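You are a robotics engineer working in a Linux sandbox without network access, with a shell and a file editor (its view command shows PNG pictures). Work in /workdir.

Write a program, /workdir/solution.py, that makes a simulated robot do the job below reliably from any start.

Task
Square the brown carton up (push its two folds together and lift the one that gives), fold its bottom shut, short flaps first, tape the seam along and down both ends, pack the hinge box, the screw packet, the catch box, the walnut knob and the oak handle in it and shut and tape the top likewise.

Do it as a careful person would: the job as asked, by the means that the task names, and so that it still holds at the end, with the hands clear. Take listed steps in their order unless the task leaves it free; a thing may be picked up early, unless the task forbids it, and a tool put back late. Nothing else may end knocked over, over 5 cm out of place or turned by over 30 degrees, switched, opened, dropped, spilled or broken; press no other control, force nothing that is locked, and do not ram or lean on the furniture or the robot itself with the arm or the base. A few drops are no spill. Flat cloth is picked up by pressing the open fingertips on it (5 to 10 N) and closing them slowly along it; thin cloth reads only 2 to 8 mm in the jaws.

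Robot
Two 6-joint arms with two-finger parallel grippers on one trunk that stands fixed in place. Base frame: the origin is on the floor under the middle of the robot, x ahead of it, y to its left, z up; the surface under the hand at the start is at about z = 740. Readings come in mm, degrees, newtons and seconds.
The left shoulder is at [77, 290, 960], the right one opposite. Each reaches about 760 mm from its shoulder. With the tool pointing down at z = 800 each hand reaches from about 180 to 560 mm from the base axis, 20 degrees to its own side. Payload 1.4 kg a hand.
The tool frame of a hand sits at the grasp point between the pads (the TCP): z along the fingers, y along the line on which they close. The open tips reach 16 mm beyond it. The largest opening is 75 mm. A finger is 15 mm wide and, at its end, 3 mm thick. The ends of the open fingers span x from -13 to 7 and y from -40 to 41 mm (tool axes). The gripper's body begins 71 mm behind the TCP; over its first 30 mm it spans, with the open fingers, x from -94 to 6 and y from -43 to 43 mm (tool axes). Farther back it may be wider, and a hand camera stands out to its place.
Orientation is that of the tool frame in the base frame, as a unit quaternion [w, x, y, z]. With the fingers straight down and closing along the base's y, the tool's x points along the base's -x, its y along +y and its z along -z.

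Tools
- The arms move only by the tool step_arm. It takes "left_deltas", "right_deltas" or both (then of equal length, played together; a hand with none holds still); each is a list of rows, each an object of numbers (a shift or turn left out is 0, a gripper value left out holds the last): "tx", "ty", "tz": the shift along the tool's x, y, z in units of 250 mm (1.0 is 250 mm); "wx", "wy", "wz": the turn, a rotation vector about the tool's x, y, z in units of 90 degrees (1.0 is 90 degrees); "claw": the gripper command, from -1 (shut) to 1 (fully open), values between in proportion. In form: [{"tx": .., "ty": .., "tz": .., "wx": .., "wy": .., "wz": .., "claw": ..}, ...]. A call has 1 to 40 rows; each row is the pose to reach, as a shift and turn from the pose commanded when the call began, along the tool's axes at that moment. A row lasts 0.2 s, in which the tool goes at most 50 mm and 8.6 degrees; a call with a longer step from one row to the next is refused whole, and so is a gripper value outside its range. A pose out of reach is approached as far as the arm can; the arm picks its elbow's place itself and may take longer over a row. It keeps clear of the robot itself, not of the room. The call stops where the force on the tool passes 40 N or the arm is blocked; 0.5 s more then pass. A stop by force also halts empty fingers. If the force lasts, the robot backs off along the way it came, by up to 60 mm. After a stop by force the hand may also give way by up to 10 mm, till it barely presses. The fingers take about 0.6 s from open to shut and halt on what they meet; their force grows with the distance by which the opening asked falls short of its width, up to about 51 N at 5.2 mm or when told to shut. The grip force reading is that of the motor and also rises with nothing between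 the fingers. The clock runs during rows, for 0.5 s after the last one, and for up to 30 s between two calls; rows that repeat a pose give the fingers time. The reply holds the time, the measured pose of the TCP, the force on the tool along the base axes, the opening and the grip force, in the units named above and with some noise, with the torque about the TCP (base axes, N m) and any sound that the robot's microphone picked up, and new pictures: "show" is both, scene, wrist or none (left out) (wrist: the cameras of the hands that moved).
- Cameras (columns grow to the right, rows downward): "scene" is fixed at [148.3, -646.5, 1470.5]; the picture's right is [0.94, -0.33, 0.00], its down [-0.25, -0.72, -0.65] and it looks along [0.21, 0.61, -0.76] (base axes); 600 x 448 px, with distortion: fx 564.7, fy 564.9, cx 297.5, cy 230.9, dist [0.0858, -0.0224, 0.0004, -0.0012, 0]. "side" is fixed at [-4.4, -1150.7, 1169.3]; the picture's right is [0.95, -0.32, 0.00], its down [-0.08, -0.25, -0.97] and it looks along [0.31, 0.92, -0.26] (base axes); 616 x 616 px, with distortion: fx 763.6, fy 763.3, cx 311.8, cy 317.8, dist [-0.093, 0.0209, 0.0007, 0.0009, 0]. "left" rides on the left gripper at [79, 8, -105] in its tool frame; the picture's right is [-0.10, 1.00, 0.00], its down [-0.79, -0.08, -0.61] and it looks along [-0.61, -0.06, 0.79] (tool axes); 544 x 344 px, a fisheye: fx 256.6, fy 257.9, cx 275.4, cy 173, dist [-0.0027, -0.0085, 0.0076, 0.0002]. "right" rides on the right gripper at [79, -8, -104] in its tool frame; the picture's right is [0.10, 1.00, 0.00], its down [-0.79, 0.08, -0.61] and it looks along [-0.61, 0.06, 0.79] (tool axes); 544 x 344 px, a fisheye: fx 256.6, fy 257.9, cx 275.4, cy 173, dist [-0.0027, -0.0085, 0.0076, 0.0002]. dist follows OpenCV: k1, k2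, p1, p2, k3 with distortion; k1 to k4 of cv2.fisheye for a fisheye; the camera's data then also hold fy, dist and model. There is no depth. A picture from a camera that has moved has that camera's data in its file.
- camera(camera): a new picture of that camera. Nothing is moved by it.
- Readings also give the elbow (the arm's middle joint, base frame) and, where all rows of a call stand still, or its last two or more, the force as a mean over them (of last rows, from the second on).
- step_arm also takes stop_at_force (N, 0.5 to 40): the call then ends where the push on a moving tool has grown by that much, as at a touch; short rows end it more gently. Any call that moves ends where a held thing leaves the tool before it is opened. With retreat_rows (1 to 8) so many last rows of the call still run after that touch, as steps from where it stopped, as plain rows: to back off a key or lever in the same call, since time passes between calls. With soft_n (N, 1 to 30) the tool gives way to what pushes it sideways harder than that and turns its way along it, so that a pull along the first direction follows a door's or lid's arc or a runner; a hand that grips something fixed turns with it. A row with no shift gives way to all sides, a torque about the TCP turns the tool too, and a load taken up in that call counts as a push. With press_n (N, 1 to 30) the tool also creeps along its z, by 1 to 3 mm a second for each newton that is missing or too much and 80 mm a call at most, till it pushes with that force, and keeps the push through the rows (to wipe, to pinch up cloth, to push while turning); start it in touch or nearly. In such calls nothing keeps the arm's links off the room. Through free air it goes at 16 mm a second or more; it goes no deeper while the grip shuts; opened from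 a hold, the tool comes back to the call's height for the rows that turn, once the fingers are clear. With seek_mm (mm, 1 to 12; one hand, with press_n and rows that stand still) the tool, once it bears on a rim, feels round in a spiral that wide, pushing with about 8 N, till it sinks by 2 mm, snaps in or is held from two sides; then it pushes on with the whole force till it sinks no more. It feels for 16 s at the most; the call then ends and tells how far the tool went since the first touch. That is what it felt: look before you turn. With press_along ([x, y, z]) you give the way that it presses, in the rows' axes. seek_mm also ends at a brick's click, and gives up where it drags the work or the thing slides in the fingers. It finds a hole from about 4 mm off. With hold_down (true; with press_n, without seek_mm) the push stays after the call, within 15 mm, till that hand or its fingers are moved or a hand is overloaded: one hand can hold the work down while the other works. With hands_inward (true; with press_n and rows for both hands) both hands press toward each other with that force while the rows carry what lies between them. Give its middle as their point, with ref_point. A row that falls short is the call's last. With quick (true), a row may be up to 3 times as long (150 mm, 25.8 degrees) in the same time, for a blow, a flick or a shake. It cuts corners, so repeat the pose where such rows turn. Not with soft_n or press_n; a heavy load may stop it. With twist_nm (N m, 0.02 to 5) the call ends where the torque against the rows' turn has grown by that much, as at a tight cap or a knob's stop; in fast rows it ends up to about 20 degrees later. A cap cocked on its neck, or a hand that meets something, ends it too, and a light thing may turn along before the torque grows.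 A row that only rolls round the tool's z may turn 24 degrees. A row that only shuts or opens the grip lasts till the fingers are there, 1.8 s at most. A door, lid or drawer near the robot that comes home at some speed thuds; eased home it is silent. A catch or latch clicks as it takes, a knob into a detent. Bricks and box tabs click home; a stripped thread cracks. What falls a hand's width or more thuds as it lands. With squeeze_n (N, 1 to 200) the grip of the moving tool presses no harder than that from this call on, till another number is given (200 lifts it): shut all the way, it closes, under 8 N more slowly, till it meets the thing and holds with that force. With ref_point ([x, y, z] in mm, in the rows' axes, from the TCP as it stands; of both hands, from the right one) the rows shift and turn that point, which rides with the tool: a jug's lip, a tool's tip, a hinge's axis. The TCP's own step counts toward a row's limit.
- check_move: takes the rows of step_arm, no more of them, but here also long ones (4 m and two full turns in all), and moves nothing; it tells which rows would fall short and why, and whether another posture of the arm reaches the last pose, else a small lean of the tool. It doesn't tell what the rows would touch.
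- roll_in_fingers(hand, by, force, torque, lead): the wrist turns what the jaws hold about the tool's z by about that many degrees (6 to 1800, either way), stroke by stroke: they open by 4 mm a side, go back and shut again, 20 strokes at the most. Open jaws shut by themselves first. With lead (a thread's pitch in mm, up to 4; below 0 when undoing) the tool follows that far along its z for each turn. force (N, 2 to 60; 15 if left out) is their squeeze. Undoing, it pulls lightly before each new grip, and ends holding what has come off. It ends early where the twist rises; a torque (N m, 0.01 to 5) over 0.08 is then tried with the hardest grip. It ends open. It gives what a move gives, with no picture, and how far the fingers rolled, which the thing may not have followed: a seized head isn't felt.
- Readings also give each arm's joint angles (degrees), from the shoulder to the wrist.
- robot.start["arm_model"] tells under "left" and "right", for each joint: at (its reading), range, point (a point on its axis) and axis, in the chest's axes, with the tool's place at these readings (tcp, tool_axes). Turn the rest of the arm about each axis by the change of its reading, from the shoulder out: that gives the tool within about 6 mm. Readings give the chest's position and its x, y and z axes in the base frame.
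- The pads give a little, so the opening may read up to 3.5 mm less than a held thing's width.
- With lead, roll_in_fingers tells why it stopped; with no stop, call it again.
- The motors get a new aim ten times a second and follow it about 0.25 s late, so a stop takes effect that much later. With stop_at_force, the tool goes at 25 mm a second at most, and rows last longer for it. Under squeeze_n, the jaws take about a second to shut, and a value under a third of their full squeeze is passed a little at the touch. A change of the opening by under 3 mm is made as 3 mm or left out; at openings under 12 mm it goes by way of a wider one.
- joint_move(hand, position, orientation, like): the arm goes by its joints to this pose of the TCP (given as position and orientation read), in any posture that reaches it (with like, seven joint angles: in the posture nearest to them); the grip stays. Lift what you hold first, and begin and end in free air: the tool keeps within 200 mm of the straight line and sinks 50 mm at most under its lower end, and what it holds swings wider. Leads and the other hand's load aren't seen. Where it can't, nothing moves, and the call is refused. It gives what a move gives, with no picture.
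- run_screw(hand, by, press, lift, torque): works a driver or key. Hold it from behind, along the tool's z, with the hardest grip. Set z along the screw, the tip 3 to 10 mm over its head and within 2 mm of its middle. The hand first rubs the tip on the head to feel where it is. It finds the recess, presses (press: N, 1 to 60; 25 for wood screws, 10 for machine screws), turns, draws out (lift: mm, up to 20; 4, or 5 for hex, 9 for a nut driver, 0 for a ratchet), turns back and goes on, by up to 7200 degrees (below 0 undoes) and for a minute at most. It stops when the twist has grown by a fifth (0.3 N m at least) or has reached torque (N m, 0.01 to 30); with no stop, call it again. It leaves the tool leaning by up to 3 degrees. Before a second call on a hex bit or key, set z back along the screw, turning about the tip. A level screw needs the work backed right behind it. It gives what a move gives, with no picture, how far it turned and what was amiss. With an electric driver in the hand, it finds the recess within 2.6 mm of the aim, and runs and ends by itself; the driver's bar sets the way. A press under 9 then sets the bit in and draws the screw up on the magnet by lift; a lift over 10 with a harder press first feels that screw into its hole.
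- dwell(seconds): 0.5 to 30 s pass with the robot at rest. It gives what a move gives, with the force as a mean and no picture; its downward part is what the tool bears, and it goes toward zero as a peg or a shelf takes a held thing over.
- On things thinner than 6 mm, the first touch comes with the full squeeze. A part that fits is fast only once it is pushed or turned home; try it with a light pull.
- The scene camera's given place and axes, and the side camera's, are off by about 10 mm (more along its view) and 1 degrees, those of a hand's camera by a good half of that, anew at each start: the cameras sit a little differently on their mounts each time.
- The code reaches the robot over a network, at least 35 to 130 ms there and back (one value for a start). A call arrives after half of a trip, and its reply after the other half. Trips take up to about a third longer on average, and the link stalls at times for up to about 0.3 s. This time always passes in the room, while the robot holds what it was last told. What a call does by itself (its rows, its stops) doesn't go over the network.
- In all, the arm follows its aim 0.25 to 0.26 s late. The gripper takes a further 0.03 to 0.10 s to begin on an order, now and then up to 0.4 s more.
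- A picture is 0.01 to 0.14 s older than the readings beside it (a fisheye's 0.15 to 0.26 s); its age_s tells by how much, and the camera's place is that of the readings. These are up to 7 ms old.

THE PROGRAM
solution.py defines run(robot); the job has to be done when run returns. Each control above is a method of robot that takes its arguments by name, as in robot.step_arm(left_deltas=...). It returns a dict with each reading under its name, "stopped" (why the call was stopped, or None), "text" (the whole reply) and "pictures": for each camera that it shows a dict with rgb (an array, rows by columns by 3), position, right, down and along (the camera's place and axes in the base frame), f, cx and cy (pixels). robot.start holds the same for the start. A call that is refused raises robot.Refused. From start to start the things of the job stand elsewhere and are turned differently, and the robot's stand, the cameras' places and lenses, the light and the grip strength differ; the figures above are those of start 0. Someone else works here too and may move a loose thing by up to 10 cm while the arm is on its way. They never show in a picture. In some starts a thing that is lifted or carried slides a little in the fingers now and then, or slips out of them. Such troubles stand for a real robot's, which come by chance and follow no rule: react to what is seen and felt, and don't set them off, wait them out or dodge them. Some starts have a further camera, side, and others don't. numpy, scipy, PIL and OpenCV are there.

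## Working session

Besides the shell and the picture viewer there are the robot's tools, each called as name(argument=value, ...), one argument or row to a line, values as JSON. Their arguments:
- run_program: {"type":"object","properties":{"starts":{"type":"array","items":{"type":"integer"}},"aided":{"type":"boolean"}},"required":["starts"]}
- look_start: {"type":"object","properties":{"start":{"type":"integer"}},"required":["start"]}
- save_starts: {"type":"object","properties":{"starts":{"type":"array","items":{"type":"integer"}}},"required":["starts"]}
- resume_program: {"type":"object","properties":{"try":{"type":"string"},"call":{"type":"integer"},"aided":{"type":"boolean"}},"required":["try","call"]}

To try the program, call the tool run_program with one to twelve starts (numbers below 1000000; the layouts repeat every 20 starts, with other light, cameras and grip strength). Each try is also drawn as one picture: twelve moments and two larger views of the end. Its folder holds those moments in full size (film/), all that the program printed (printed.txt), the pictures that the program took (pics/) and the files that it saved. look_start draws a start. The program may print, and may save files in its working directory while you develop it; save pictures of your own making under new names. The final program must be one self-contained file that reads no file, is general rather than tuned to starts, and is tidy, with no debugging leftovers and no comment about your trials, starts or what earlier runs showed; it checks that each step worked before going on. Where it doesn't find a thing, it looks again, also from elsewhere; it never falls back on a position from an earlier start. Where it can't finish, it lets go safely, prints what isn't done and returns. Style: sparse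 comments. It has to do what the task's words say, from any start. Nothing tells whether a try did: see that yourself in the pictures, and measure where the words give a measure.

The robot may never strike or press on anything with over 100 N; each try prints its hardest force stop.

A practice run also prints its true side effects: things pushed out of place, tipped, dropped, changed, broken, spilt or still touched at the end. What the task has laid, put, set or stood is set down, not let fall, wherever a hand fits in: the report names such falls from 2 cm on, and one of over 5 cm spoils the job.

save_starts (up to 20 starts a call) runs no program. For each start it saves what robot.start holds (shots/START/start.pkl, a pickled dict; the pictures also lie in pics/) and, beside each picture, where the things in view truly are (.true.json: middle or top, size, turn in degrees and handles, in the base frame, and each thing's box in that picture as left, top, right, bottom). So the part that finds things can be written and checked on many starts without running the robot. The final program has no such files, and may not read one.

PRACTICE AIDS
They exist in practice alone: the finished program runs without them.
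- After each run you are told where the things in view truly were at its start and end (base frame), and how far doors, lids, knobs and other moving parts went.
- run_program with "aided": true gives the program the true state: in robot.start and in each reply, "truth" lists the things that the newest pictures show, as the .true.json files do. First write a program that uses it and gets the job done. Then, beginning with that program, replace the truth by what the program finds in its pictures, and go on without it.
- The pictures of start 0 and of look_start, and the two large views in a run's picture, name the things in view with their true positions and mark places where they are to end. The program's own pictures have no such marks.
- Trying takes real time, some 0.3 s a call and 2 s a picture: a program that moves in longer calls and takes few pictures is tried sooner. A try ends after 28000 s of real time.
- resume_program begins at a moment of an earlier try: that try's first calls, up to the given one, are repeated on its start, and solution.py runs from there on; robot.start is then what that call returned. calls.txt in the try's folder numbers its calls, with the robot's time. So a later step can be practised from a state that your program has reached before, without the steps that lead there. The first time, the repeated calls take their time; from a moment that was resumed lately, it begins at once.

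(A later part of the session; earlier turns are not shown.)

run_program(
  starts=[125,130,131,132,133,134,135,136,137,138,139],
)

```text
start 125: the program ran to its end; ended at 1247 s after 520 calls; force stops 0; side effects: none; picture: runs/105_start125/film.png
truly, at the start (base frame, mm): brown carton middle [418.0, -114.0, 742.0], turned -79.0 degrees; hinge box middle [352.0, 194.0, 761.0], turned -130.0 degrees; brown carton inside top [377.0, -123.0, 808.0], turned -79.0 degrees; screw packet middle [272.0, 243.0, 763.0], turned -119.0 degrees; catch box middle [332.0, 327.0, 759.0], turned -126.0 degrees; walnut knob middle [416.0, 284.0, 765.0], turned 146.0 degrees; oak handle middle [425.0, 381.0, 760.0], turned 152.0 degrees; fittings board middle [365.0, 295.0, 744.0], turned 146.0 degrees; brown carton left bottom flap middle [336.0, -100.0, 748.0], turned to 0.0 degrees (shut 90.0, open 0.0); brown carton front bottom flap middle [339.0, -130.0, 742.0], turned to 0.0 degrees (shut 90.0, open 0.0); brown carton left wall middle [412.0, -85.0, 748.0], turned to 2.0 degrees (shut 90.0, open 0.0); brown carton left top flap middle [488.0, -69.0, 748.0], turned to 0.0 degrees (shut 90.0, open 0.0); brown carton back bottom flap middle [364.0, -258.0, 750.0], turned to 0.0 degrees (shut 90.0, open 0.0); brown carton front top flap middle [498.0, -98.0, 742.0], turned to 0.0 degrees (shut 90.0, open 0.0); brown carton back wall middle [444.0, -242.0, 750.0], turned to 178.0 degrees (shut 90.0, open 0.0); brown carton right bottom flap middle [374.0, -287.0, 744.0], turned to -0.0 degrees (shut 90.0, open 0.0)
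truly, at the end (base frame, mm): brown carton middle [471.0, -12.0, 790.0], turned -43.0 degrees; hinge box middle [463.0, -112.0, 760.0], turned -133.0 degrees; brown carton inside top [425.0, -60.0, 748.0], turned -43.0 degrees; screw packet middle [444.0, -57.0, 759.0], turned -130.0 degrees; catch box middle [370.0, -40.0, 758.0], turned -131.0 degrees; walnut knob middle [414.0, -92.0, 761.0], turned -172.0 degrees; oak handle middle [408.0, -48.0, 758.0], turned -130.0 degrees; fittings board middle [365.0, 295.0, 744.0], turned 146.0 degrees; brown carton left top flap middle [381.0, -17.0, 831.0], turned to 95.0 degrees (shut 90.0, open 0.0); brown carton left wall middle [356.0, 4.0, 790.0], turned to 87.6 degrees (shut 90.0, open 0.0); brown carton front top flap middle [448.0, -36.0, 838.0], turned to 90.6 degrees (shut 90.0, open 0.0); brown carton left bottom flap middle [381.0, -17.0, 746.0], turned to 89.8 degrees (shut 90.0, open 0.0); brown carton back top flap middle [406.0, -88.0, 838.0], turned to 90.4 degrees (shut 90.0, open 0.0); brown carton front bottom flap middle [448.0, -36.0, 742.0], turned to 90.2 degrees (shut 90.0, open 0.0); brown carton back wall middle [383.0, -112.0, 790.0], turned to 92.4 degrees (shut 90.0, open 0.0); brown carton right top flap middle [473.0, -107.0, 833.0], turned to 91.9 degrees (shut 90.0, open 0.0)
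truly, parts that move: brown carton left bottom flap turns from 90 (shut) to 0 (open) degrees: 0 at the start, 0 to 167.8 on the way, 89.8 at the end; brown carton front bottom flap turns from 90 (shut) to 0 (open) degrees: 0 at the start, -0.2 to 90.9 on the way, 90.2 at the end; brown carton left wall turns from 90 (shut) to 0 (open) degrees: 2 at the start, 2 to 135 on the way, 87.6 at the end; brown carton left top flap turns from 90 (shut) to 0 (open) degrees: 0 at the start, 0 to 158.3 on the way, 95 at the end; brown carton back bottom flap turns from 90 (shut) to 0 (open) degrees: 0 at the start, -15.7 to 90.9 on the way, 90.2 at the end; brown carton front top flap turns from 90 (shut) to 0 (open) degrees: 0 at the start, -12.1 to 90.6 on the way, 90.6 at the end; brown carton back wall turns from 90 (shut) to 0 (open) degrees: 178 at the start, 45 to 178 on the way, 92.4 at the end; brown carton right bottom flap turns from 90 (shut) to 0 (open) degrees: -0 at the start, -0 to 168.8 on the way, 89.8 at the end
FAILED 112 turn the bottom up a move ended early: out of reach
FAILED 291 pack the screw packet the screw packet is not under the hand
FAILED 359 pack the walnut knob the walnut knob is not between the fingers

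start 130: the program ran to its end; ended at 748 s after 294 calls; force stops 1, the hardest at 40 N; side effects: none; picture: runs/105_start130/film.png
truly, at the start (base frame, mm): brown carton middle [390.0, -185.0, 742.0], turned -111.0 degrees; hinge box middle [609.0, 149.0, 761.0], turned -39.0 degrees; brown carton inside top [350.0, -169.0, 808.0], turned -111.0 degrees; screw packet middle [562.0, 67.0, 763.0], turned -28.0 degrees; catch box middle [476.0, 125.0, 759.0], turned -35.0 degrees; walnut knob middle [517.0, 210.0, 765.0], turned -123.0 degrees; oak handle middle [420.0, 216.0, 760.0], turned -117.0 degrees; brown carton left bottom flap middle [329.0, -128.0, 748.0], turned to 0.0 degrees (shut 90.0, open 0.0); brown carton front bottom flap middle [314.0, -155.0, 742.0], turned to 0.0 degrees (shut 90.0, open 0.0); brown carton left wall middle [401.0, -157.0, 748.0], turned to 2.0 degrees (shut 90.0, open 0.0); brown carton back bottom flap middle [266.0, -276.0, 750.0], turned to 0.0 degrees (shut 90.0, open 0.0); brown carton left top flap middle [473.0, -185.0, 748.0], turned to 0.0 degrees (shut 90.0, open 0.0); brown carton back wall middle [342.0, -306.0, 750.0], turned to 178.0 degrees (shut 90.0, open 0.0); brown carton front top flap middle [465.0, -214.0, 742.0], turned to 0.0 degrees (shut 90.0, open 0.0); brown carton right bottom flap middle [259.0, -305.0, 744.0], turned to -0.0 degrees (shut 90.0, open 0.0); brown carton right wall middle [331.0, -334.0, 744.0], turned to 2.0 degrees (shut 90.0, open 0.0)
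truly, at the end (base frame, mm): brown carton middle [409.0, 140.0, 749.0], turned -101.0 degrees; hinge box middle [623.0, 187.0, 761.0], turned -44.0 degrees; brown carton inside top [365.0, 144.0, 814.0], turned -101.0 degrees; screw packet middle [580.0, 108.0, 763.0], turned -62.0 degrees; catch box middle [493.0, 236.0, 759.0], turned -12.0 degrees; walnut knob middle [542.0, 263.0, 765.0], turned -139.0 degrees; oak handle middle [442.0, 286.0, 760.0], turned -129.0 degrees; brown carton back bottom flap middle [304.0, 30.0, 776.0], turned to 0.1 degrees (shut 90.0, open 0.0); brown carton left bottom flap middle [338.0, 186.0, 770.0], turned to -0.3 degrees (shut 90.0, open 0.0); brown carton back wall middle [383.0, 15.0, 778.0], turned to 165.4 degrees (shut 90.0, open 0.0); brown carton front bottom flap middle [329.0, 155.0, 748.0], turned to 1.2 degrees (shut 90.0, open 0.0); brown carton left wall middle [414.0, 171.0, 771.0], turned to 14.6 degrees (shut 90.0, open 0.0); brown carton right bottom flap middle [302.0, -1.0, 754.0], turned to 0.7 degrees (shut 90.0, open 0.0); brown carton right wall middle [378.0, -16.0, 755.0], turned to 14.6 degrees (shut 90.0, open 0.0); brown carton back top flap middle [463.0, -1.0, 779.0], turned to 0.8 degrees (shut 90.0, open 0.0); brown carton right top flap middle [454.0, -31.0, 757.0], turned to 0.3 degrees (shut 90.0, open 0.0)
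truly, parts that move: brown carton left bottom flap turns from 90 (shut) to 0 (open) degrees: 0 at the start, -0.3 to 0 on the way, -0.3 at the end; brown carton front bottom flap turns from 90 (shut) to 0 (open) degrees: 0 at the start, 0 to 1.2 on the way, 1.2 at the end; brown carton left wall turns from 90 (shut) to 0 (open) degrees: 2 at the start, 2 to 59.1 on the way, 14.6 at the end; brown carton back bottom flap turns from 90 (shut) to 0 (open) degrees: 0 at the start, 0 to 0.1 on the way, 0.1 at the end; brown carton left top flap turns from 90 (shut) to 0 (open) degrees: 0 at the start, 0 to 1.9 on the way, 0.5 at the end; brown carton back wall turns from 90 (shut) to 0 (open) degrees: 178 at the start, 120.9 to 178 on the way, 165.4 at the end; brown carton front top flap turns from 90 (shut) to 0 (open) degrees: 0 at the start, 0 to 0.5 on the way, 0.5 at the end; brown carton right bottom flap turns from 90 (shut) to 0 (open) degrees: -0 at the start, -0.1 to 0.7 on the way, 0.7 at the end
FAILED 88 square the carton a move ended early: stopped in row 12 (right hand): the forc
FAILED 132 square the carton the carton does not rest as it should
FAILED 175 square the carton the carton does not rest as it should
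FAILED 219 square the carton the carton does not rest as it should
FAILED 240 square the carton the fingertips did not reach the table beside the carton
FAILED 241 find the carton again a move ended early: stopped in row 9 (left hand): the arm wa
FAILED 263 square the carton the fingertips did not reach the table beside the carton
FAILED 283 square the carton the fingertips did not reach the table beside the carton
FAILED 294 END could not square the carton

start 131: the program ran to its end; ended at 1157 s after 487 calls; force stops 0; side effects: none; picture: runs/105_start131/film.png
truly, at the start (base frame, mm): brown carton middle [404.0, -106.0, 742.0], turned -79.0 degrees; hinge box middle [568.0, 172.0, 761.0], turned -55.0 degrees; brown carton inside top [363.0, -114.0, 808.0], turned -79.0 degrees; screw packet middle [500.0, 107.0, 763.0], turned -44.0 degrees; catch box middle [434.0, 186.0, 759.0], turned -51.0 degrees; walnut knob middle [498.0, 257.0, 765.0], turned -139.0 degrees; oak handle middle [406.0, 290.0, 760.0], turned -133.0 degrees; brown carton left bottom flap middle [323.0, -91.0, 748.0], turned to 0.0 degrees (shut 90.0, open 0.0); brown carton front bottom flap middle [325.0, -121.0, 742.0], turned to 0.0 degrees (shut 90.0, open 0.0); brown carton left wall middle [399.0, -76.0, 748.0], turned to 2.0 degrees (shut 90.0, open 0.0); brown carton back bottom flap middle [350.0, -249.0, 750.0], turned to 0.0 degrees (shut 90.0, open 0.0); brown carton back wall middle [430.0, -233.0, 750.0], turned to 178.0 degrees (shut 90.0, open 0.0); brown carton right bottom flap middle [359.0, -278.0, 744.0], turned to -0.0 degrees (shut 90.0, open 0.0); brown carton left top flap middle [475.0, -61.0, 748.0], turned to 0.0 degrees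 (shut 90.0, open 0.0); brown carton front top flap middle [484.0, -90.0, 742.0], turned to 0.0 degrees (shut 90.0, open 0.0); brown carton right wall middle [435.0, -263.0, 744.0], turned to 2.0 degrees (shut 90.0, open 0.0)
truly, at the end (base frame, mm): brown carton middle [434.0, -75.0, 790.0], turned -45.0 degrees; hinge box middle [424.0, -177.0, 760.0], turned 45.0 degrees; brown carton inside top [387.0, -122.0, 748.0], turned -45.0 degrees; screw packet middle [404.0, -125.0, 764.0], turned 53.0 degrees; catch box middle [332.0, -101.0, 758.0], turned 45.0 degrees; walnut knob middle [372.0, -165.0, 761.0], turned -92.0 degrees; oak handle middle [373.0, -118.0, 753.0], turned -129.0 degrees; fittings board middle [474.0, 210.0, 744.0], turned -139.0 degrees; brown carton left wall middle [319.0, -56.0, 790.0], turned to 87.8 degrees (shut 90.0, open 0.0); brown carton left top flap middle [343.0, -78.0, 830.0], turned to 97.8 degrees (shut 90.0, open 0.0); brown carton front top flap middle [410.0, -98.0, 838.0], turned to 90.7 degrees (shut 90.0, open 0.0); brown carton left bottom flap middle [344.0, -78.0, 746.0], turned to 89.8 degrees (shut 90.0, open 0.0); brown carton back wall middle [343.0, -173.0, 790.0], turned to 92.2 degrees (shut 90.0, open 0.0); brown carton back top flap middle [366.0, -149.0, 838.0], turned to 90.5 degrees (shut 90.0, open 0.0); blue tape gun middle [518.0, -583.0, 769.0], turned -16.0 degrees
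truly, parts that move: brown carton left bottom flap turns from 90 (shut) to 0 (open) degrees: 0 at the start, 0 to 166.3 on the way, 89.8 at the end; brown carton front bottom flap turns from 90 (shut) to 0 (open) degrees: 0 at the start, 0 to 90.9 on the way, 90.2 at the end; brown carton left wall turns from 90 (shut) to 0 (open) degrees: 2 at the start, 2 to 135 on the way, 87.8 at the end; brown carton back bottom flap turns from 90 (shut) to 0 (open) degrees: 0 at the start, -10.2 to 90.8 on the way, 90.2 at the end; brown carton back wall turns from 90 (shut) to 0 (open) degrees: 178 at the start, 45 to 178 on the way, 92.2 at the end; brown carton right bottom flap turns from 90 (shut) to 0 (open) degrees: -0 at the start, -0 to 168.6 on the way, 89.8 at the end; brown carton left top flap turns from 90 (shut) to 0 (open) degrees: 0 at the start, 0 to 159.8 on the way, 97.8 at the end; brown carton front top flap turns from 90 (shut) to 0 (open) degrees: 0 at the start, -12 to 90.7 on the way, 90.7 at the end
FAILED 279 pack the screw packet the screw packet is not between the fingers

start 132: the program ran to its end; ended at 1067 s after 456 calls; force stops 0; side effects: none; picture: runs/105_start132/film.png
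truly, at the start (base frame, mm): hinge box middle [438.0, 201.0, 761.0], turned 162.0 degrees; brown carton inside top [354.0, -119.0, 808.0], turned -107.0 degrees; screw packet middle [453.0, 294.0, 763.0], turned 173.0 degrees; catch box middle [553.0, 270.0, 759.0], turned 166.0 degrees; walnut knob middle [545.0, 175.0, 765.0], turned 78.0 degrees; oak handle middle [638.0, 204.0, 760.0], turned 84.0 degrees; brown carton left bottom flap middle [329.0, -80.0, 748.0], turned to 0.0 degrees (shut 90.0, open 0.0); brown carton front bottom flap middle [316.0, -108.0, 742.0], turned to 0.0 degrees (shut 90.0, open 0.0); brown carton left wall middle [403.0, -102.0, 748.0], turned to 2.0 degrees (shut 90.0, open 0.0); brown carton back bottom flap middle [279.0, -232.0, 750.0], turned to 0.0 degrees (shut 90.0, open 0.0); brown carton back wall middle [357.0, -255.0, 750.0], turned to 178.0 degrees (shut 90.0, open 0.0); brown carton left top flap middle [477.0, -124.0, 748.0], turned to 0.0 degrees (shut 90.0, open 0.0); brown carton right bottom flap middle [274.0, -262.0, 744.0], turned to -0.0 degrees (shut 90.0, open 0.0); brown carton front top flap middle [472.0, -154.0, 742.0], turned to 0.0 degrees (shut 90.0, open 0.0); brown carton right wall middle [349.0, -285.0, 744.0], turned to 2.0 degrees (shut 90.0, open 0.0); brown carton back top flap middle [435.0, -279.0, 750.0], turned to 0.0 degrees (shut 90.0, open 0.0)
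truly, at the end (base frame, mm): brown carton middle [474.0, -41.0, 790.0], turned -45.0 degrees; hinge box middle [462.0, -142.0, 760.0], turned -135.0 degrees; brown carton inside top [427.0, -88.0, 748.0], turned -45.0 degrees; screw packet middle [443.0, -89.0, 759.0], turned -133.0 degrees; catch box middle [371.0, -67.0, 758.0], turned -135.0 degrees; walnut knob middle [409.0, -130.0, 761.0], turned 180.0 degrees; oak handle middle [407.0, -82.0, 756.0], turned -133.0 degrees; fittings board middle [535.0, 227.0, 744.0], turned 78.0 degrees; brown carton left wall middle [359.0, -22.0, 790.0], turned to 88.5 degrees (shut 90.0, open 0.0); brown carton left top flap middle [383.0, -44.0, 830.0], turned to 96.3 degrees (shut 90.0, open 0.0); blue tape gun middle [450.0, -481.0, 769.0], turned 17.0 degrees; brown carton front top flap middle [450.0, -64.0, 838.0], turned to 90.7 degrees (shut 90.0, open 0.0); brown carton left bottom flap middle [383.0, -44.0, 746.0], turned to 89.9 degrees (shut 90.0, open 0.0); brown carton back top flap middle [406.0, -115.0, 838.0], turned to 90.5 degrees (shut 90.0, open 0.0); brown carton front bottom flap middle [450.0, -64.0, 742.0], turned to 90.2 degrees (shut 90.0, open 0.0)
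truly, parts that move: brown carton left bottom flap turns from 90 (shut) to 0 (open) degrees: 0 at the start, 0 to 166 on the way, 89.9 at the end; brown carton front bottom flap turns from 90 (shut) to 0 (open) degrees: 0 at the start, -1.5 to 91 on the way, 90.2 at the end; brown carton left wall turns from 90 (shut) to 0 (open) degrees: 2 at the start, 2 to 135 on the way, 88.5 at the end; brown carton back bottom flap turns from 90 (shut) to 0 (open) degrees: 0 at the start, -18.7 to 91 on the way, 90.2 at the end; brown carton back wall turns from 90 (shut) to 0 (open) degrees: 178 at the start, 45 to 178 on the way, 91.5 at the end; brown carton left top flap turns from 90 (shut) to 0 (open) degrees: 0 at the start, 0 to 159.5 on the way, 96.3 at the end; brown carton right bottom flap turns from 90 (shut) to 0 (open) degrees: -0 at the start, -0 to 167.4 on the way, 89.9 at the end; brown carton front top flap turns from 90 (shut) to 0 (open) degrees: 0 at the start, -11.9 to 90.7 on the way, 90.7 at the end

start 133: the program ran to its end; ended at 1169 s after 473 calls; force stops 0; side effects: none; picture: runs/105_start133/film.png
truly, at the start (base frame, mm): hinge box middle [659.0, 245.0, 761.0], turned 10.0 degrees; brown carton inside top [436.0, -192.0, 808.0], turned -105.0 degrees; screw packet middle [689.0, 156.0, 763.0], turned 21.0 degrees; catch box middle [590.0, 130.0, 759.0], turned 14.0 degrees; walnut knob middle [553.0, 217.0, 765.0], turned -74.0 degrees; oak handle middle [484.0, 148.0, 760.0], turned -68.0 degrees; brown carton front bottom flap middle [398.0, -182.0, 742.0], turned to 0.0 degrees (shut 90.0, open 0.0); brown carton left bottom flap middle [410.0, -154.0, 748.0], turned to 0.0 degrees (shut 90.0,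 open 0.0); brown carton back bottom flap middle [365.0, -307.0, 750.0], turned to 0.0 degrees (shut 90.0, open 0.0); brown carton right bottom flap middle [361.0, -338.0, 744.0], turned to -0.0 degrees (shut 90.0, open 0.0); brown carton left wall middle [485.0, -174.0, 748.0], turned to 2.0 degrees (shut 90.0, open 0.0); brown carton back wall middle [443.0, -329.0, 750.0], turned to 178.0 degrees (shut 90.0, open 0.0); brown carton right wall middle [435.0, -358.0, 744.0], turned to 2.0 degrees (shut 90.0, open 0.0); brown carton left top flap middle [560.0, -194.0, 748.0], turned to 0.0 degrees (shut 90.0, open 0.0); brown carton front top flap middle [556.0, -224.0, 742.0], turned to 0.0 degrees (shut 90.0, open 0.0); brown carton back top flap middle [522.0, -350.0, 750.0], turned to 0.0 degrees (shut 90.0, open 0.0)
truly, at the end (base frame, mm): brown carton middle [478.0, -39.0, 790.0], turned -45.0 degrees; hinge box middle [468.0, -146.0, 760.0], turned 42.0 degrees; brown carton inside top [431.0, -86.0, 748.0], turned -45.0 degrees; screw packet middle [450.0, -91.0, 761.0], turned 46.0 degrees; catch box middle [379.0, -65.0, 758.0], turned 45.0 degrees; walnut knob middle [414.0, -132.0, 762.0], turned -13.0 degrees; oak handle middle [414.0, -77.0, 756.0], turned 48.0 degrees; brown carton left wall middle [364.0, -20.0, 790.0], turned to 87.2 degrees (shut 90.0, open 0.0); brown carton left top flap middle [389.0, -42.0, 831.0], turned to 95.6 degrees (shut 90.0, open 0.0); brown carton front top flap middle [455.0, -62.0, 838.0], turned to 90.6 degrees (shut 90.0, open 0.0); fittings board middle [585.0, 176.0, 744.0], turned -74.0 degrees; brown carton left bottom flap middle [389.0, -43.0, 746.0], turned to 89.8 degrees (shut 90.0, open 0.0); brown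 carton back top flap middle [412.0, -114.0, 838.0], turned to 90.4 degrees (shut 90.0, open 0.0); brown carton front bottom flap middle [455.0, -62.0, 742.0], turned to 90.1 degrees (shut 90.0, open 0.0)
truly, parts that move: brown carton front bottom flap turns from 90 (shut) to 0 (open) degrees: 0 at the start, -1.5 to 90.7 on the way, 90.1 at the end; brown carton left bottom flap turns from 90 (shut) to 0 (open) degrees: 0 at the start, 0 to 166.2 on the way, 89.8 at the end; brown carton back bottom flap turns from 90 (shut) to 0 (open) degrees: 0 at the start, -13.8 to 90.6 on the way, 90.1 at the end; brown carton right bottom flap turns from 90 (shut) to 0 (open) degrees: -0 at the start, -0 to 167.7 on the way, 89.8 at the end; brown carton left wall turns from 90 (shut) to 0 (open) degrees: 2 at the start, 2 to 135 on the way, 87.2 at the end; brown carton back wall turns from 90 (shut) to 0 (open) degrees: 178 at the start, 45 to 178 on the way, 92.8 at the end; brown carton right wall turns from 90 (shut) to 0 (open) degrees: 2 at the start, 2 to 135 on the way, 87.2 at the end; brown carton left top flap turns from 90 (shut) to 0 (open) degrees: 0 at the start, -1.3 to 159 on the way, 95.6 at the end

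start 134: the program ran to its end; ended at 1085 s after 472 calls; force stops 0; side effects: none; picture: runs/105_start134/film.png
truly, at the start (base frame, mm): brown carton middle [410.0, -203.0, 742.0], turned -75.0 degrees; hinge box middle [518.0, 298.0, 761.0], turned 61.0 degrees; brown carton inside top [369.0, -214.0, 808.0], turned -75.0 degrees; screw packet middle [607.0, 266.0, 763.0], turned 72.0 degrees; catch box middle [564.0, 172.0, 759.0], turned 65.0 degrees; walnut knob middle [473.0, 198.0, 765.0], turned -23.0 degrees; oak handle middle [484.0, 101.0, 760.0], turned -17.0 degrees; brown carton left bottom flap middle [327.0, -195.0, 748.0], turned to 0.0 degrees (shut 90.0, open 0.0); brown carton front bottom flap middle [332.0, -225.0, 742.0], turned to 0.0 degrees (shut 90.0, open 0.0); brown carton left wall middle [402.0, -174.0, 748.0], turned to 2.0 degrees (shut 90.0, open 0.0); brown carton back bottom flap middle [366.0, -350.0, 750.0], turned to 0.0 degrees (shut 90.0, open 0.0); brown carton left top flap middle [477.0, -154.0, 748.0], turned to 0.0 degrees (shut 90.0, open 0.0); brown carton back wall middle [444.0, -329.0, 750.0], turned to 178.0 degrees (shut 90.0, open 0.0); brown carton front top flap middle [489.0, -182.0, 742.0], turned to 0.0 degrees (shut 90.0, open 0.0); brown carton right bottom flap middle [377.0, -378.0, 744.0], turned to -0.0 degrees (shut 90.0, open 0.0); brown carton right wall middle [452.0, -358.0, 744.0], turned to 2.0 degrees (shut 90.0, open 0.0)
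truly, at the end (base frame, mm): brown carton middle [452.0, -22.0, 790.0], turned -44.0 degrees; hinge box middle [440.0, -122.0, 760.0], turned 46.0 degrees; brown carton inside top [405.0, -70.0, 748.0], turned -44.0 degrees; screw packet middle [417.0, -69.0, 759.0], turned 48.0 degrees; catch box middle [348.0, -47.0, 758.0], turned 48.0 degrees; walnut knob middle [385.0, -110.0, 761.0], turned 40.0 degrees; oak handle middle [385.0, -58.0, 758.0], turned 48.0 degrees; blue tape gun middle [379.0, -513.0, 769.0], turned -2.0 degrees; brown carton left top flap middle [361.0, -26.0, 832.0], turned to 94.4 degrees (shut 90.0, open 0.0); brown carton left wall middle [337.0, -3.0, 790.0], turned to 88.6 degrees (shut 90.0, open 0.0); fittings board middle [525.0, 197.0, 744.0], turned -23.0 degrees; brown carton front top flap middle [428.0, -46.0, 838.0], turned to 90.6 degrees (shut 90.0, open 0.0); brown carton left bottom flap middle [361.0, -26.0, 746.0], turned to 89.9 degrees (shut 90.0, open 0.0); brown carton back top flap middle [383.0, -96.0, 838.0], turned to 90.6 degrees (shut 90.0, open 0.0); brown carton front bottom flap middle [428.0, -46.0, 742.0], turned to 90.2 degrees (shut 90.0, open 0.0); brown carton back wall middle [360.0, -120.0, 790.0], turned to 91.4 degrees (shut 90.0, open 0.0)
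truly, parts that move: brown carton left bottom flap turns from 90 (shut) to 0 (open) degrees: 0 at the start, 0 to 165.1 on the way, 89.9 at the end; brown carton front bottom flap turns from 90 (shut) to 0 (open) degrees: 0 at the start, 0 to 90.9 on the way, 90.2 at the end; brown carton left wall turns from 90 (shut) to 0 (open) degrees: 2 at the start, 2 to 135 on the way, 88.6 at the end; brown carton back bottom flap turns from 90 (shut) to 0 (open) degrees: 0 at the start, -13.9 to 90.9 on the way, 90.2 at the end; brown carton left top flap turns from 90 (shut) to 0 (open) degrees: 0 at the start, 0 to 156.5 on the way, 94.4 at the end; brown carton back wall turns from 90 (shut) to 0 (open) degrees: 178 at the start, 45 to 178 on the way, 91.4 at the end; brown carton front top flap turns from 90 (shut) to 0 (open) degrees: 0 at the start, -10.9 to 90.6 on the way, 90.6 at the end; brown carton right bottom flap turns from 90 (shut) to 0 (open) degrees: -0 at the start, -0 to 166.1 on the way, 89.9 at the end

start 135: the program ran to its end; ended at 1950 s after 679 calls; force stops 0; side effects: none; picture: runs/105_start135/film.png
truly, at the start (base frame, mm): brown carton middle [399.0, -125.0, 742.0], turned -77.0 degrees; hinge box middle [341.0, 148.0, 761.0], turned 166.0 degrees; brown carton inside top [358.0, -135.0, 808.0], turned -77.0 degrees; screw packet middle [350.0, 242.0, 763.0], turned 177.0 degrees; catch box middle [451.0, 225.0, 759.0], turned 170.0 degrees; walnut knob middle [450.0, 130.0, 765.0], turned 82.0 degrees; oak handle middle [541.0, 166.0, 760.0], turned 88.0 degrees; fittings board middle [437.0, 181.0, 744.0], turned 82.0 degrees; brown carton left bottom flap middle [317.0, -113.0, 748.0], turned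 to 0.0 degrees (shut 90.0, open 0.0); brown carton front bottom flap middle [320.0, -144.0, 742.0], turned to 0.0 degrees (shut 90.0, open 0.0); brown carton left wall middle [392.0, -96.0, 748.0], turned to 2.0 degrees (shut 90.0, open 0.0); brown carton back bottom flap middle [349.0, -270.0, 750.0], turned to 0.0 degrees (shut 90.0, open 0.0); brown carton back wall middle [429.0, -251.0, 750.0], turned to 178.0 degrees (shut 90.0, open 0.0); brown carton right bottom flap middle [360.0, -298.0, 744.0], turned to -0.0 degrees (shut 90.0, open 0.0); brown carton left top flap middle [467.0, -78.0, 748.0], turned to 0.0 degrees (shut 90.0, open 0.0); brown carton front top flap middle [478.0, -106.0, 742.0], turned to 0.0 degrees (shut 90.0, open 0.0)
truly, at the end (base frame, mm): brown carton middle [346.0, -244.0, 854.0], turned -49.0 degrees; hinge box middle [341.0, 148.0, 761.0], turned 166.0 degrees; brown carton inside top [396.0, -200.0, 896.0], turned -49.0 degrees; screw packet middle [350.0, 242.0, 763.0], turned 177.0 degrees; catch box middle [451.0, 225.0, 759.0], turned 170.0 degrees; walnut knob middle [450.0, 130.0, 765.0], turned 82.0 degrees; oak handle middle [541.0, 166.0, 760.0], turned 88.0 degrees; blue tape gun middle [762.0, -524.0, 767.0], turned 174.0 degrees; yellow duster middle [734.0, -673.0, 760.0], its own corners [[794.0, -638.0, 741.0], [826.0, -717.0, 743.0], [731.0, -630.0, 784.0], [672.0, -601.0, 741.0]], 20% lying open; brown carton left bottom flap middle [355.0, -155.0, 894.0], turned to 97.7 degrees (shut 90.0, open 0.0); brown carton left wall middle [335.0, -129.0, 854.0], turned to 87.4 degrees (shut 90.0, open 0.0); brown carton front bottom flap middle [366.0, -226.0, 922.0], turned to 53.2 degrees (shut 90.0, open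 0.0); brown carton back bottom flap middle [430.0, -178.0, 922.0], turned to 53.2 degrees (shut 90.0, open 0.0); brown carton back wall middle [450.0, -160.0, 854.0], turned to 92.6 degrees (shut 90.0, open 0.0); brown carton left top flap middle [335.0, -129.0, 777.0], turned to -0.0 degrees (shut 90.0, open 0.0); brown carton right bottom flap middle [441.0, -250.0, 894.0], turned to 96.5 degrees (shut 90.0, open 0.0)
truly, parts that move: brown carton left bottom flap turns from 90 (shut) to 0 (open) degrees: 0 at the start, 0 to 166.3 on the way, 97.7 at the end; brown carton front bottom flap turns from 90 (shut) to 0 (open) degrees: 0 at the start, 0 to 90.6 on the way, 53.2 at the end; brown carton left wall turns from 90 (shut) to 0 (open) degrees: 2 at the start, 2 to 135 on the way, 87.4 at the end; brown carton back bottom flap turns from 90 (shut) to 0 (open) degrees: 0 at the start, -11.8 to 90.6 on the way, 53.2 at the end; brown carton back wall turns from 90 (shut) to 0 (open) degrees: 178 at the start, 45 to 178 on the way, 92.6 at the end; brown carton right bottom flap turns from 90 (shut) to 0 (open) degrees: -0 at the start, -0 to 169.9 on the way, 96.5 at the end; brown carton left top flap turns from 90 (shut) to 0 (open) degrees: 0 at the start, 0 to 0 on the way, -0 at the end; brown carton front top flap turns from 90 (shut) to 0 (open) degrees: 0 at the start, 0 to 1.1 on the way, 1 at the end
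FAILED 159 turn the tape gun what the right hand held slipped out
FAILED 203 tape the bottom what the right hand held slipped out
FAILED 292 find the carton again the tape gun was not found
FAILED 342 find the carton again the tape gun was not found
FAILED 416 find the carton again the tape gun was not found
FAILED 485 find the carton again the tape gun was not found
FAILED 530 find the carton again the tape gun was not found
FAILED 607 find the carton again the tape gun was not found
FAILED 679 find the carton again the tape gun was not found
FAILED 679 END could not find the carton again

start 136: the program ran to its end; ended at 737 s after 310 calls; force stops 0; side effects: none; picture: runs/105_start136/film.png
truly, at the start (base frame, mm): brown carton middle [290.0, -52.0, 742.0], turned -91.0 degrees; hinge box middle [481.0, 255.0, 761.0], turned -10.0 degrees; brown carton inside top [248.0, -51.0, 808.0], turned -91.0 degrees; screw packet middle [478.0, 161.0, 763.0], turned 1.0 degrees; catch box middle [376.0, 171.0, 759.0], turned -6.0 degrees; walnut knob middle [371.0, 266.0, 765.0], turned -94.0 degrees; oak handle middle [283.0, 225.0, 760.0], turned -88.0 degrees; fittings board middle [387.0, 217.0, 744.0], turned -94.0 degrees; brown carton back wall middle [288.0, -181.0, 750.0], turned to 178.0 degrees (shut 90.0, open 0.0); brown carton back top flap middle [370.0, -183.0, 750.0], turned to 0.0 degrees (shut 90.0, open 0.0); brown carton front top flap middle [372.0, -53.0, 742.0], turned to 0.0 degrees (shut 90.0, open 0.0); brown carton left wall middle [291.0, -21.0, 748.0], turned to 2.0 degrees (shut 90.0, open 0.0); brown carton left top flap middle [368.0, -23.0, 748.0], turned to 0.0 degrees (shut 90.0, open 0.0); brown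 carton right wall middle [288.0, -212.0, 744.0], turned to 2.0 degrees (shut 90.0, open 0.0); brown carton right top flap middle [365.0, -213.0, 744.0], turned to -0.0 degrees (shut 90.0, open 0.0); brown carton back bottom flap middle [207.0, -180.0, 750.0], turned to 0.0 degrees (shut 90.0, open 0.0)
truly, at the end (base frame, mm): brown carton middle [357.0, -203.0, 854.0], turned -43.0 degrees; hinge box middle [481.0, 255.0, 761.0], turned -10.0 degrees; brown carton inside top [403.0, -155.0, 896.0], turned -43.0 degrees; screw packet middle [478.0, 161.0, 763.0], turned 1.0 degrees; catch box middle [376.0, 171.0, 759.0], turned -6.0 degrees; walnut knob middle [371.0, 266.0, 765.0], turned -94.0 degrees; oak handle middle [283.0, 225.0, 760.0], turned -88.0 degrees; brown carton front bottom flap middle [375.0, -184.0, 922.0], turned to 53.3 degrees (shut 90.0, open 0.0); brown carton back bottom flap middle [435.0, -130.0, 922.0], turned to 52.7 degrees (shut 90.0, open 0.0); brown carton left bottom flap middle [358.0, -114.0, 894.0], turned to 97.7 degrees (shut 90.0, open 0.0); brown carton right bottom flap middle [453.0, -200.0, 894.0], turned to 97.8 degrees (shut 90.0, open 0.0); brown carton left wall middle [335.0, -90.0, 854.0], turned to 87.0 degrees (shut 90.0, open 0.0); brown carton right wall middle [476.0, -223.0, 854.0], turned to 87.0 degrees (shut 90.0, open 0.0); brown carton back wall middle [453.0, -111.0, 854.0], turned to 93.0 degrees (shut 90.0, open 0.0); brown carton front top flap middle [358.0, -203.0, 773.0], turned to 1.6 degrees (shut 90.0, open 0.0); brown carton left top flap middle [335.0, -91.0, 777.0], turned to 1.1 degrees (shut 90.0, open 0.0)
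truly, parts that move: brown carton back wall turns from 90 (shut) to 0 (open) degrees: 178 at the start, 45 to 178 on the way, 93 at the end; brown carton back top flap turns from 90 (shut) to 0 (open) degrees: 0 at the start, 0 to 2.7 on the way, 0.4 at the end; brown carton front top flap turns from 90 (shut) to 0 (open) degrees: 0 at the start, 0 to 1.6 on the way, 1.6 at the end; brown carton left wall turns from 90 (shut) to 0 (open) degrees: 2 at the start, 2 to 135 on the way, 87 at the end; brown carton left top flap turns from 90 (shut) to 0 (open) degrees: 0 at the start, 0 to 4.5 on the way, 1.1 at the end; brown carton right wall turns from 90 (shut) to 0 (open) degrees: 2 at the start, 2 to 135 on the way, 87 at the end; brown carton right top flap turns from 90 (shut) to 0 (open) degrees: -0 at the start, -0 to -0 on the way, 0 at the end; brown carton back bottom flap turns from 90 (shut) to 0 (open) degrees: 0 at the start, -10.6 to 90.7 on the way, 52.7 at the end
FAILED 187 tape the bottom what the right hand held slipped out
FAILED 225 turn the tape gun a pose is out of the right arm's reach
FAILED 237 turn the tape gun a pose is out of the right arm's reach
FAILED 249 turn the tape gun a pose is out of the right arm's reach
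FAILED 261 turn the tape gun a pose is out of the right arm's reach
FAILED 273 turn the tape gun a pose is out of the right arm's reach
FAILED 285 turn the tape gun a pose is out of the right arm's reach
FAILED 298 turn the tape gun a pose is out of the right arm's reach
FAILED 310 END could not turn the tape gun

start 137: the program ran to its end; ended at 1207 s after 505 calls; force stops 0; side effects: none; picture: runs/105_start137/film.png
truly, at the start (base frame, mm): hinge box middle [694.0, 85.0, 761.0], turned -89.0 degrees; brown carton inside top [380.0, -140.0, 808.0], turned -100.0 degrees; screw packet middle [601.0, 69.0, 763.0], turned -78.0 degrees; catch box middle [591.0, 172.0, 759.0], turned -85.0 degrees; walnut knob middle [683.0, 195.0, 765.0], turned -173.0 degrees; oak handle middle [625.0, 274.0, 760.0], turned -167.0 degrees; brown carton left bottom flap middle [350.0, -104.0, 748.0], turned to 0.0 degrees (shut 90.0, open 0.0); brown carton front bottom flap middle [341.0, -133.0, 742.0], turned to 0.0 degrees (shut 90.0, open 0.0); brown carton left wall middle [427.0, -118.0, 748.0], turned to 2.0 degrees (shut 90.0, open 0.0); brown carton back bottom flap middle [319.0, -261.0, 750.0], turned to 0.0 degrees (shut 90.0, open 0.0); brown carton right bottom flap middle [317.0, -291.0, 744.0], turned to -0.0 degrees (shut 90.0, open 0.0); brown carton back wall middle [399.0, -275.0, 750.0], turned to 178.0 degrees (shut 90.0, open 0.0); brown carton left top flap middle [503.0, -131.0, 748.0], turned to 0.0 degrees (shut 90.0, open 0.0); brown carton right wall middle [394.0, -305.0, 744.0], turned to 2.0 degrees (shut 90.0, open 0.0); brown carton front top flap middle [502.0, -161.0, 742.0], turned to 0.0 degrees (shut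 90.0, open 0.0); brown carton back top flap middle [479.0, -289.0, 750.0], turned to 0.0 degrees (shut 90.0, open 0.0)
truly, at the end (base frame, mm): brown carton middle [475.0, -15.0, 790.0], turned -45.0 degrees; hinge box middle [468.0, -119.0, 760.0], turned 38.0 degrees; brown carton inside top [427.0, -62.0, 748.0], turned -45.0 degrees; screw packet middle [446.0, -68.0, 761.0], turned 47.0 degrees; catch box middle [368.0, -43.0, 758.0], turned 48.0 degrees; walnut knob middle [406.0, -105.0, 761.0], turned -107.0 degrees; oak handle middle [413.0, -53.0, 758.0], turned -133.0 degrees; blue tape gun middle [380.0, -487.0, 769.0], turned -15.0 degrees; brown carton left wall middle [361.0, 4.0, 790.0], turned to 87.0 degrees (shut 90.0, open 0.0); brown carton left top flap middle [386.0, -18.0, 830.0], turned to 97.2 degrees (shut 90.0, open 0.0); brown carton front top flap middle [451.0, -39.0, 838.0], turned to 90.6 degrees (shut 90.0, open 0.0); brown carton left bottom flap middle [386.0, -19.0, 746.0], turned to 89.8 degrees (shut 90.0, open 0.0); brown carton back top flap middle [408.0, -91.0, 838.0], turned to 90.4 degrees (shut 90.0, open 0.0); brown carton front bottom flap middle [451.0, -39.0, 742.0], turned to 90.2 degrees (shut 90.0, open 0.0); fittings board middle [638.0, 169.0, 744.0], turned -173.0 degrees; brown carton back wall middle [385.0, -114.0, 790.0], turned to 93.0 degrees (shut 90.0, open 0.0)
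truly, parts that move: brown carton left bottom flap turns from 90 (shut) to 0 (open) degrees: 0 at the start, 0 to 167.8 on the way, 89.8 at the end; brown carton front bottom flap turns from 90 (shut) to 0 (open) degrees: 0 at the start, -1.5 to 90.7 on the way, 90.2 at the end; brown carton left wall turns from 90 (shut) to 0 (open) degrees: 2 at the start, 2 to 135 on the way, 87 at the end; brown carton back bottom flap turns from 90 (shut) to 0 (open) degrees: 0 at the start, -14.7 to 90.8 on the way, 90.2 at the end; brown carton right bottom flap turns from 90 (shut) to 0 (open) degrees: -0 at the start, -0 to 168.7 on the way, 89.8 at the end; brown carton back wall turns from 90 (shut) to 0 (open) degrees: 178 at the start, 45 to 178 on the way, 93 at the end; brown carton left top flap turns from 90 (shut) to 0 (open) degrees: 0 at the start, 0 to 161 on the way, 97.2 at the end; brown carton right wall turns from 90 (shut) to 0 (open) degrees: 2 at the start, 2 to 135 on the way, 87 at the end
FAILED 343 pack the walnut knob the walnut knob is not under the hand

start 138: the program ran to its end; ended at 1095 s after 458 calls; force stops 0; side effects: none; picture: runs/105_start138/film.png
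truly, at the start (base frame, mm): brown carton middle [474.0, -147.0, 742.0], turned -87.0 degrees; hinge box middle [442.0, 192.0, 761.0], turned 162.0 degrees; brown carton inside top [432.0, -149.0, 808.0], turned -87.0 degrees; screw packet middle [457.0, 285.0, 763.0], turned 173.0 degrees; catch box middle [558.0, 261.0, 759.0], turned 166.0 degrees; walnut knob middle [549.0, 167.0, 765.0], turned 78.0 degrees; oak handle middle [643.0, 196.0, 760.0], turned 84.0 degrees; brown carton front bottom flap middle [392.0, -151.0, 742.0], turned to 0.0 degrees (shut 90.0, open 0.0); brown carton left bottom flap middle [395.0, -121.0, 748.0], turned to 0.0 degrees (shut 90.0, open 0.0); brown carton back bottom flap middle [399.0, -281.0, 750.0], turned to 0.0 degrees (shut 90.0, open 0.0); brown carton left wall middle [472.0, -117.0, 748.0], turned to 2.0 degrees (shut 90.0, open 0.0); brown carton right bottom flap middle [404.0, -311.0, 744.0], turned to -0.0 degrees (shut 90.0, open 0.0); brown carton back wall middle [480.0, -277.0, 750.0], turned to 178.0 degrees (shut 90.0, open 0.0); brown carton right wall middle [482.0, -307.0, 744.0], turned to 2.0 degrees (shut 90.0, open 0.0); fittings board middle [540.0, 218.0, 744.0], turned 78.0 degrees; brown carton left top flap middle [549.0, -113.0, 748.0], turned to 0.0 degrees (shut 90.0, open 0.0)
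truly, at the end (base frame, mm): brown carton middle [471.0, -41.0, 790.0], turned -44.0 degrees; hinge box middle [465.0, -142.0, 760.0], turned -134.0 degrees; brown carton inside top [424.0, -89.0, 748.0], turned -44.0 degrees; screw packet middle [445.0, -86.0, 761.0], turned -133.0 degrees; catch box middle [370.0, -66.0, 758.0], turned -130.0 degrees; walnut knob middle [408.0, -132.0, 761.0], turned 142.0 degrees; oak handle middle [412.0, -75.0, 755.0], turned -126.0 degrees; brown carton left wall middle [356.0, -23.0, 790.0], turned to 88.6 degrees (shut 90.0, open 0.0); brown carton left top flap middle [380.0, -45.0, 831.0], turned to 95.8 degrees (shut 90.0, open 0.0); fittings board middle [540.0, 218.0, 744.0], turned 78.0 degrees; brown carton front top flap middle [448.0, -65.0, 838.0], turned to 90.7 degrees (shut 90.0, open 0.0); brown carton left bottom flap middle [380.0, -45.0, 746.0], turned to 89.9 degrees (shut 90.0, open 0.0); brown carton back top flap middle [403.0, -115.0, 838.0], turned to 90.6 degrees (shut 90.0, open 0.0); blue tape gun middle [513.0, -518.0, 769.0], turned 2.0 degrees; brown carton front bottom flap middle [448.0, -65.0, 742.0], turned to 90.2 degrees (shut 90.0, open 0.0)
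truly, parts that move: brown carton front bottom flap turns from 90 (shut) to 0 (open) degrees: 0 at the start, -1.2 to 91.1 on the way, 90.2 at the end; brown carton left bottom flap turns from 90 (shut) to 0 (open) degrees: 0 at the start, 0 to 166.6 on the way, 89.9 at the end; brown carton back bottom flap turns from 90 (shut) to 0 (open) degrees: 0 at the start, -16.5 to 91 on the way, 90.2 at the end; brown carton left wall turns from 90 (shut) to 0 (open) degrees: 2 at the start, 2 to 135 on the way, 88.6 at the end; brown carton right bottom flap turns from 90 (shut) to 0 (open) degrees: -0 at the start, -0 to 167.7 on the way, 89.9 at the end; brown carton back wall turns from 90 (shut) to 0 (open) degrees: 178 at the start, 45 to 178 on the way, 91.4 at the end; brown carton right wall turns from 90 (shut) to 0 (open) degrees: 2 at the start, 2 to 135 on the way, 88.6 at the end; brown carton left top flap turns from 90 (shut) to 0 (open) degrees: 0 at the start, -1.7 to 158.2 on the way, 95.8 at the end

start 139: the program ran to its end; ended at 1142 s after 465 calls; force stops 0; side effects: none; picture: runs/105_start139/film.png
truly, at the start (base frame, mm): brown carton middle [367.0, -166.0, 742.0], turned -84.0 degrees; hinge box middle [389.0, 268.0, 761.0], turned 74.0 degrees; brown carton inside top [325.0, -171.0, 808.0], turned -84.0 degrees; screw packet middle [482.0, 256.0, 763.0], turned 85.0 degrees; catch box middle [463.0, 155.0, 759.0], turned 78.0 degrees; walnut knob middle [368.0, 159.0, 765.0], turned -10.0 degrees; oak handle middle [401.0, 68.0, 760.0], turned -4.0 degrees; fittings board middle [419.0, 171.0, 744.0], turned -10.0 degrees; brown carton left bottom flap middle [287.0, -145.0, 748.0], turned to 0.0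 degrees (shut 90.0, open 0.0); brown carton front bottom flap middle [286.0, -175.0, 742.0], turned to 0.0 degrees (shut 90.0, open 0.0); brown carton left wall middle [364.0, -137.0, 748.0], turned to 2.0 degrees (shut 90.0, open 0.0); brown carton back bottom flap middle [300.0, -305.0, 750.0], turned to 0.0 degrees (shut 90.0, open 0.0); brown carton left top flap middle [441.0, -128.0, 748.0], turned to 0.0 degrees (shut 90.0, open 0.0); brown carton back wall middle [381.0, -296.0, 750.0], turned to 178.0 degrees (shut 90.0, open 0.0); brown carton front top flap middle [448.0, -158.0, 742.0], turned to 0.0 degrees (shut 90.0, open 0.0); brown carton right bottom flap middle [307.0, -334.0, 744.0], turned to -0.0 degrees (shut 90.0, open 0.0)
truly, at the end (base frame, mm): brown carton middle [430.0, -96.0, 790.0], turned -48.0 degrees; hinge box middle [414.0, -201.0, 760.0], turned 42.0 degrees; brown carton inside top [380.0, -141.0, 748.0], turned -48.0 degrees; screw packet middle [397.0, -147.0, 761.0], turned 43.0 degrees; catch box middle [327.0, -115.0, 758.0], turned -135.0 degrees; walnut knob middle [364.0, -183.0, 761.0], turned 51.0 degrees; oak handle middle [363.0, -132.0, 758.0], turned 43.0 degrees; fittings board middle [419.0, 171.0, 744.0], turned -10.0 degrees; blue tape gun middle [443.0, -564.0, 769.0], turned -18.0 degrees; brown carton left wall middle [317.0, -72.0, 790.0], turned to 87.2 degrees (shut 90.0, open 0.0); brown carton left top flap middle [340.0, -95.0, 830.0], turned to 96.6 degrees (shut 90.0, open 0.0); brown carton back wall middle [335.0, -191.0, 790.0], turned to 92.8 degrees (shut 90.0, open 0.0); brown carton back top flap middle [360.0, -168.0, 838.0], turned to 90.4 degrees (shut 90.0, open 0.0); brown carton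 front top flap middle [405.0, -119.0, 838.0], turned to 90.6 degrees (shut 90.0, open 0.0); brown carton left bottom flap middle [341.0, -96.0, 746.0], turned to 89.8 degrees (shut 90.0, open 0.0); brown carton right top flap middle [424.0, -191.0, 832.0], turned to 93.0 degrees (shut 90.0, open 0.0)
truly, parts that move: brown carton left bottom flap turns from 90 (shut) to 0 (open) degrees: 0 at the start, 0 to 166.1 on the way, 89.8 at the end; brown carton front bottom flap turns from 90 (shut) to 0 (open) degrees: 0 at the start, -1.5 to 90.7 on the way, 90.1 at the end; brown carton left wall turns from 90 (shut) to 0 (open) degrees: 2 at the start, 2 to 135 on the way, 87.2 at the end; brown carton back bottom flap turns from 90 (shut) to 0 (open) degrees: 0 at the start, -11.3 to 90.8 on the way, 90.1 at the end; brown carton left top flap turns from 90 (shut) to 0 (open) degrees: 0 at the start, -2.8 to 159.4 on the way, 96.6 at the end; brown carton back wall turns from 90 (shut) to 0 (open) degrees: 178 at the start, 45 to 178 on the way, 92.8 at the end; brown carton front top flap turns from 90 (shut) to 0 (open) degrees: 0 at the start, -13.1 to 90.6 on the way, 90.6 at the end; brown carton right bottom flap turns from 90 (shut) to 0 (open) degrees: -0 at the start, -0 to 168.5 on the way, 89.8 at the end
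```

```bash
cd /workdir; sed -n '/## square/,$p' runs/105_start130/log.txt | cut -c1-230 | head -60
```

```text
49 ## square the carton 180
54 flat [ 384.3 -183.  -112.1] 0.88 
54 room to square -2.07
54 flat goal [ 380. -190. -104.] 13.63
54 stances [(42, 0, 0, 13), (30, -15, 0, 14)]
61 still there 0.80 0.76
63 floor -0.69 2.54 [-0.5  1.   3.7] [ 0.7 -1.9 10.3] 0.00 0.00
71 flat [ 391.6 -188.9 -106.2] 0.94 
71 room to square 13.63
78 still there 0.91 0.85
80 floor -0.52 1.35 [-2.9  2.2  5.1] [ 1.2 -5.9  8.8] 0.00 0.00
82 push 4.50 [320.6  -3.4   6.9] 5.47 [ 0.4 12.9  6.2] [-4.1 -9.4  0. ]
83 push 18 [319.9  -5.4   8.1] [ 1.7 21.1  8.6] [ -4.5 -18.   -0.8]
84 push 25 [317.4  -5.4  11.8] [ 5.1 26.3 10.3] [ -6.9 -24.5   0.2]
85 push 30 [314.9  -6.1  16.3] [11.6 28.2 13. ] [ -9.1 -28.1   3.9]
86 thirty 5.87 [302.1  -2.2  67.1] [ 2.2 13.   4.6] [ -1.7 -11.2   2.3]
87   > stopped in row 12 (right hand): the force on the tool passed its limit at 40 N (the readings are from after the stop); the commanded pose is now the measured one
88 FAILED square the carton a move ended early: stopped in row 12 (right hand): the force on the tool passed its limit at 40 N (the readings are from after the stop); the commanded pose is now the measured one [('square', 1655), (
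88 failed [[-0.8, 3.2, 4.7], [-0.04, 0.03, -0.01], [-0.9, 1.4, 0.5], [-0.07, 0.02, 0.01]]
88 ## find the carton again 323
101 identify (162, True, array([ 370., -203., -195.,   -0.,   -2.,    2.,  -34.,    6.]), 0.5) (162, True, array([ 376., -247., -106.,  -80.,    3.,   -9.,  -15.,   -1.]), 0.94) (162, True, array([ 376., -247., -106.,  -80.,    3.
101 ## square the carton 365
108 still there 0.86 0.77
110 floor -0.03 1.12 [-1.6  1.3  4. ] [-0.9 -1.8  8.6] 0.00 0.00
114 cradle [ 0.9 -1.4 -0.5]
117 over [-2.  -1.1  0.6]
123 box [ 376.1 -152.5 -104.5   -5.8   11.2    6.6   24.9   16. ] 0.42  
132 box [ 373.  -151.7 -104.2   -5.4   19.9    7.5   34.9   23.6] 0.33  
132 FAILED square the carton the carton does not rest as it should [('square', 1668), ('find_box', 1177)]
132 failed [[1.0, -1.1, 0.1], [0.02, 0.03, -0.01], [1.5, -0.1, -0.1], [0.01, 0.06, 0.01]]
132 ## find the carton again 531
143 identify (162, True, array([383., -82., -17.,  -4.,  14.,  19.,  24.,   1.]), 0.43) (162, True, array([ 389., -109., -106.,  -75.,    9.,    2.,   -3.,   -7.]), 0.85) (162, True, array([ 389., -109., -106.,  -75.,    9.,    2.
143 ## square the carton 579
150 still there 0.81 0.69
153 floor -1.51 0.17 [-3.3  1.4  7.3] [-0.8 -4.2  9.7] 0.00 0.00
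157 cradle [-1.8 -1.7  0.3]
159   > the right forearm leant on something, up to 6 N
160 over [-0.3 -1.5  0.7]
166 box [ 358.1  -71.6 -105.7   -0.4    9.5   10.3   34.7   37.5] 0.41  
175 box [ 364.5  -75.3 -109.5   -0.9    2.1    2.7   53.7   -0.3] 0.29  
175 FAILED square the carton the carton does not rest as it should [('square', 1668), ('find_box', 1177)]
175 failed [[1.0, -1.3, 0.4], [-0.01, 0.0, -0.04], [-0.4, 0.5, 0.7], [-0.03, 0.0, -0.03]]
175 ## find the carton again 751
187 identify (162, True, array([401.,  42., -18.,  -9.,  -2.,  -7.,   7.,  -0.]), 0.37) (162, True, array([ 385.,  -35., -107.,  -76.,    2.,   -4.,   -5.,  -16.]), 0.79) (162, True, array([ 385.,  -34., -107.,  -76.,    5.,   -5.
187 ## square the carton 790
194 still there 0.70 0.42
197 floor 5.85 0.37 [-1.7  0.2  5. ] [-2.8 -6.7 11.1] 0.00 0.00
201 cradle [-1.6 -0.3 -0.2]
204 over [-1.  -1.9  0.2]
210 box [372.9  46.5 -97.8  -2.5   6.7  14.1  33.7  39.4] 0.47  
219 box [380.5  45.1 -99.9  -2.1   2.7   7.4  27.5   6.1] 0.37  
219 FAILED square the carton the carton does not rest as it should [('square', 1668), ('find_box', 1177)]
219 failed [[0.4, 0.0, 0.4], [-0.02, -0.01, 0.01], [0.1, 0.1, -0.7], [0.03, -0.01, 0.01]]
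219 ## find the carton again 939
231 identify (162, True, array([377., 120., -20.,  -2.,   8.,  -8.,   1.,   5.]), 0.29) (162, True, array([ 401.,   83., -101.,  -77.,   -5.,   -2.,  -13.,  -25.]), 0.61) (162, True, array([ 400.,   83., -101.,  -77.,   -3.,   -3.
231 ## square the carton 1008
233   > the left forearm leant on something, up to 8 N
234   > the left forearm leant on something, up to 7 N
235   > the left forearm leant on something, up to 7 N
238 still there 0.63 0.41
```

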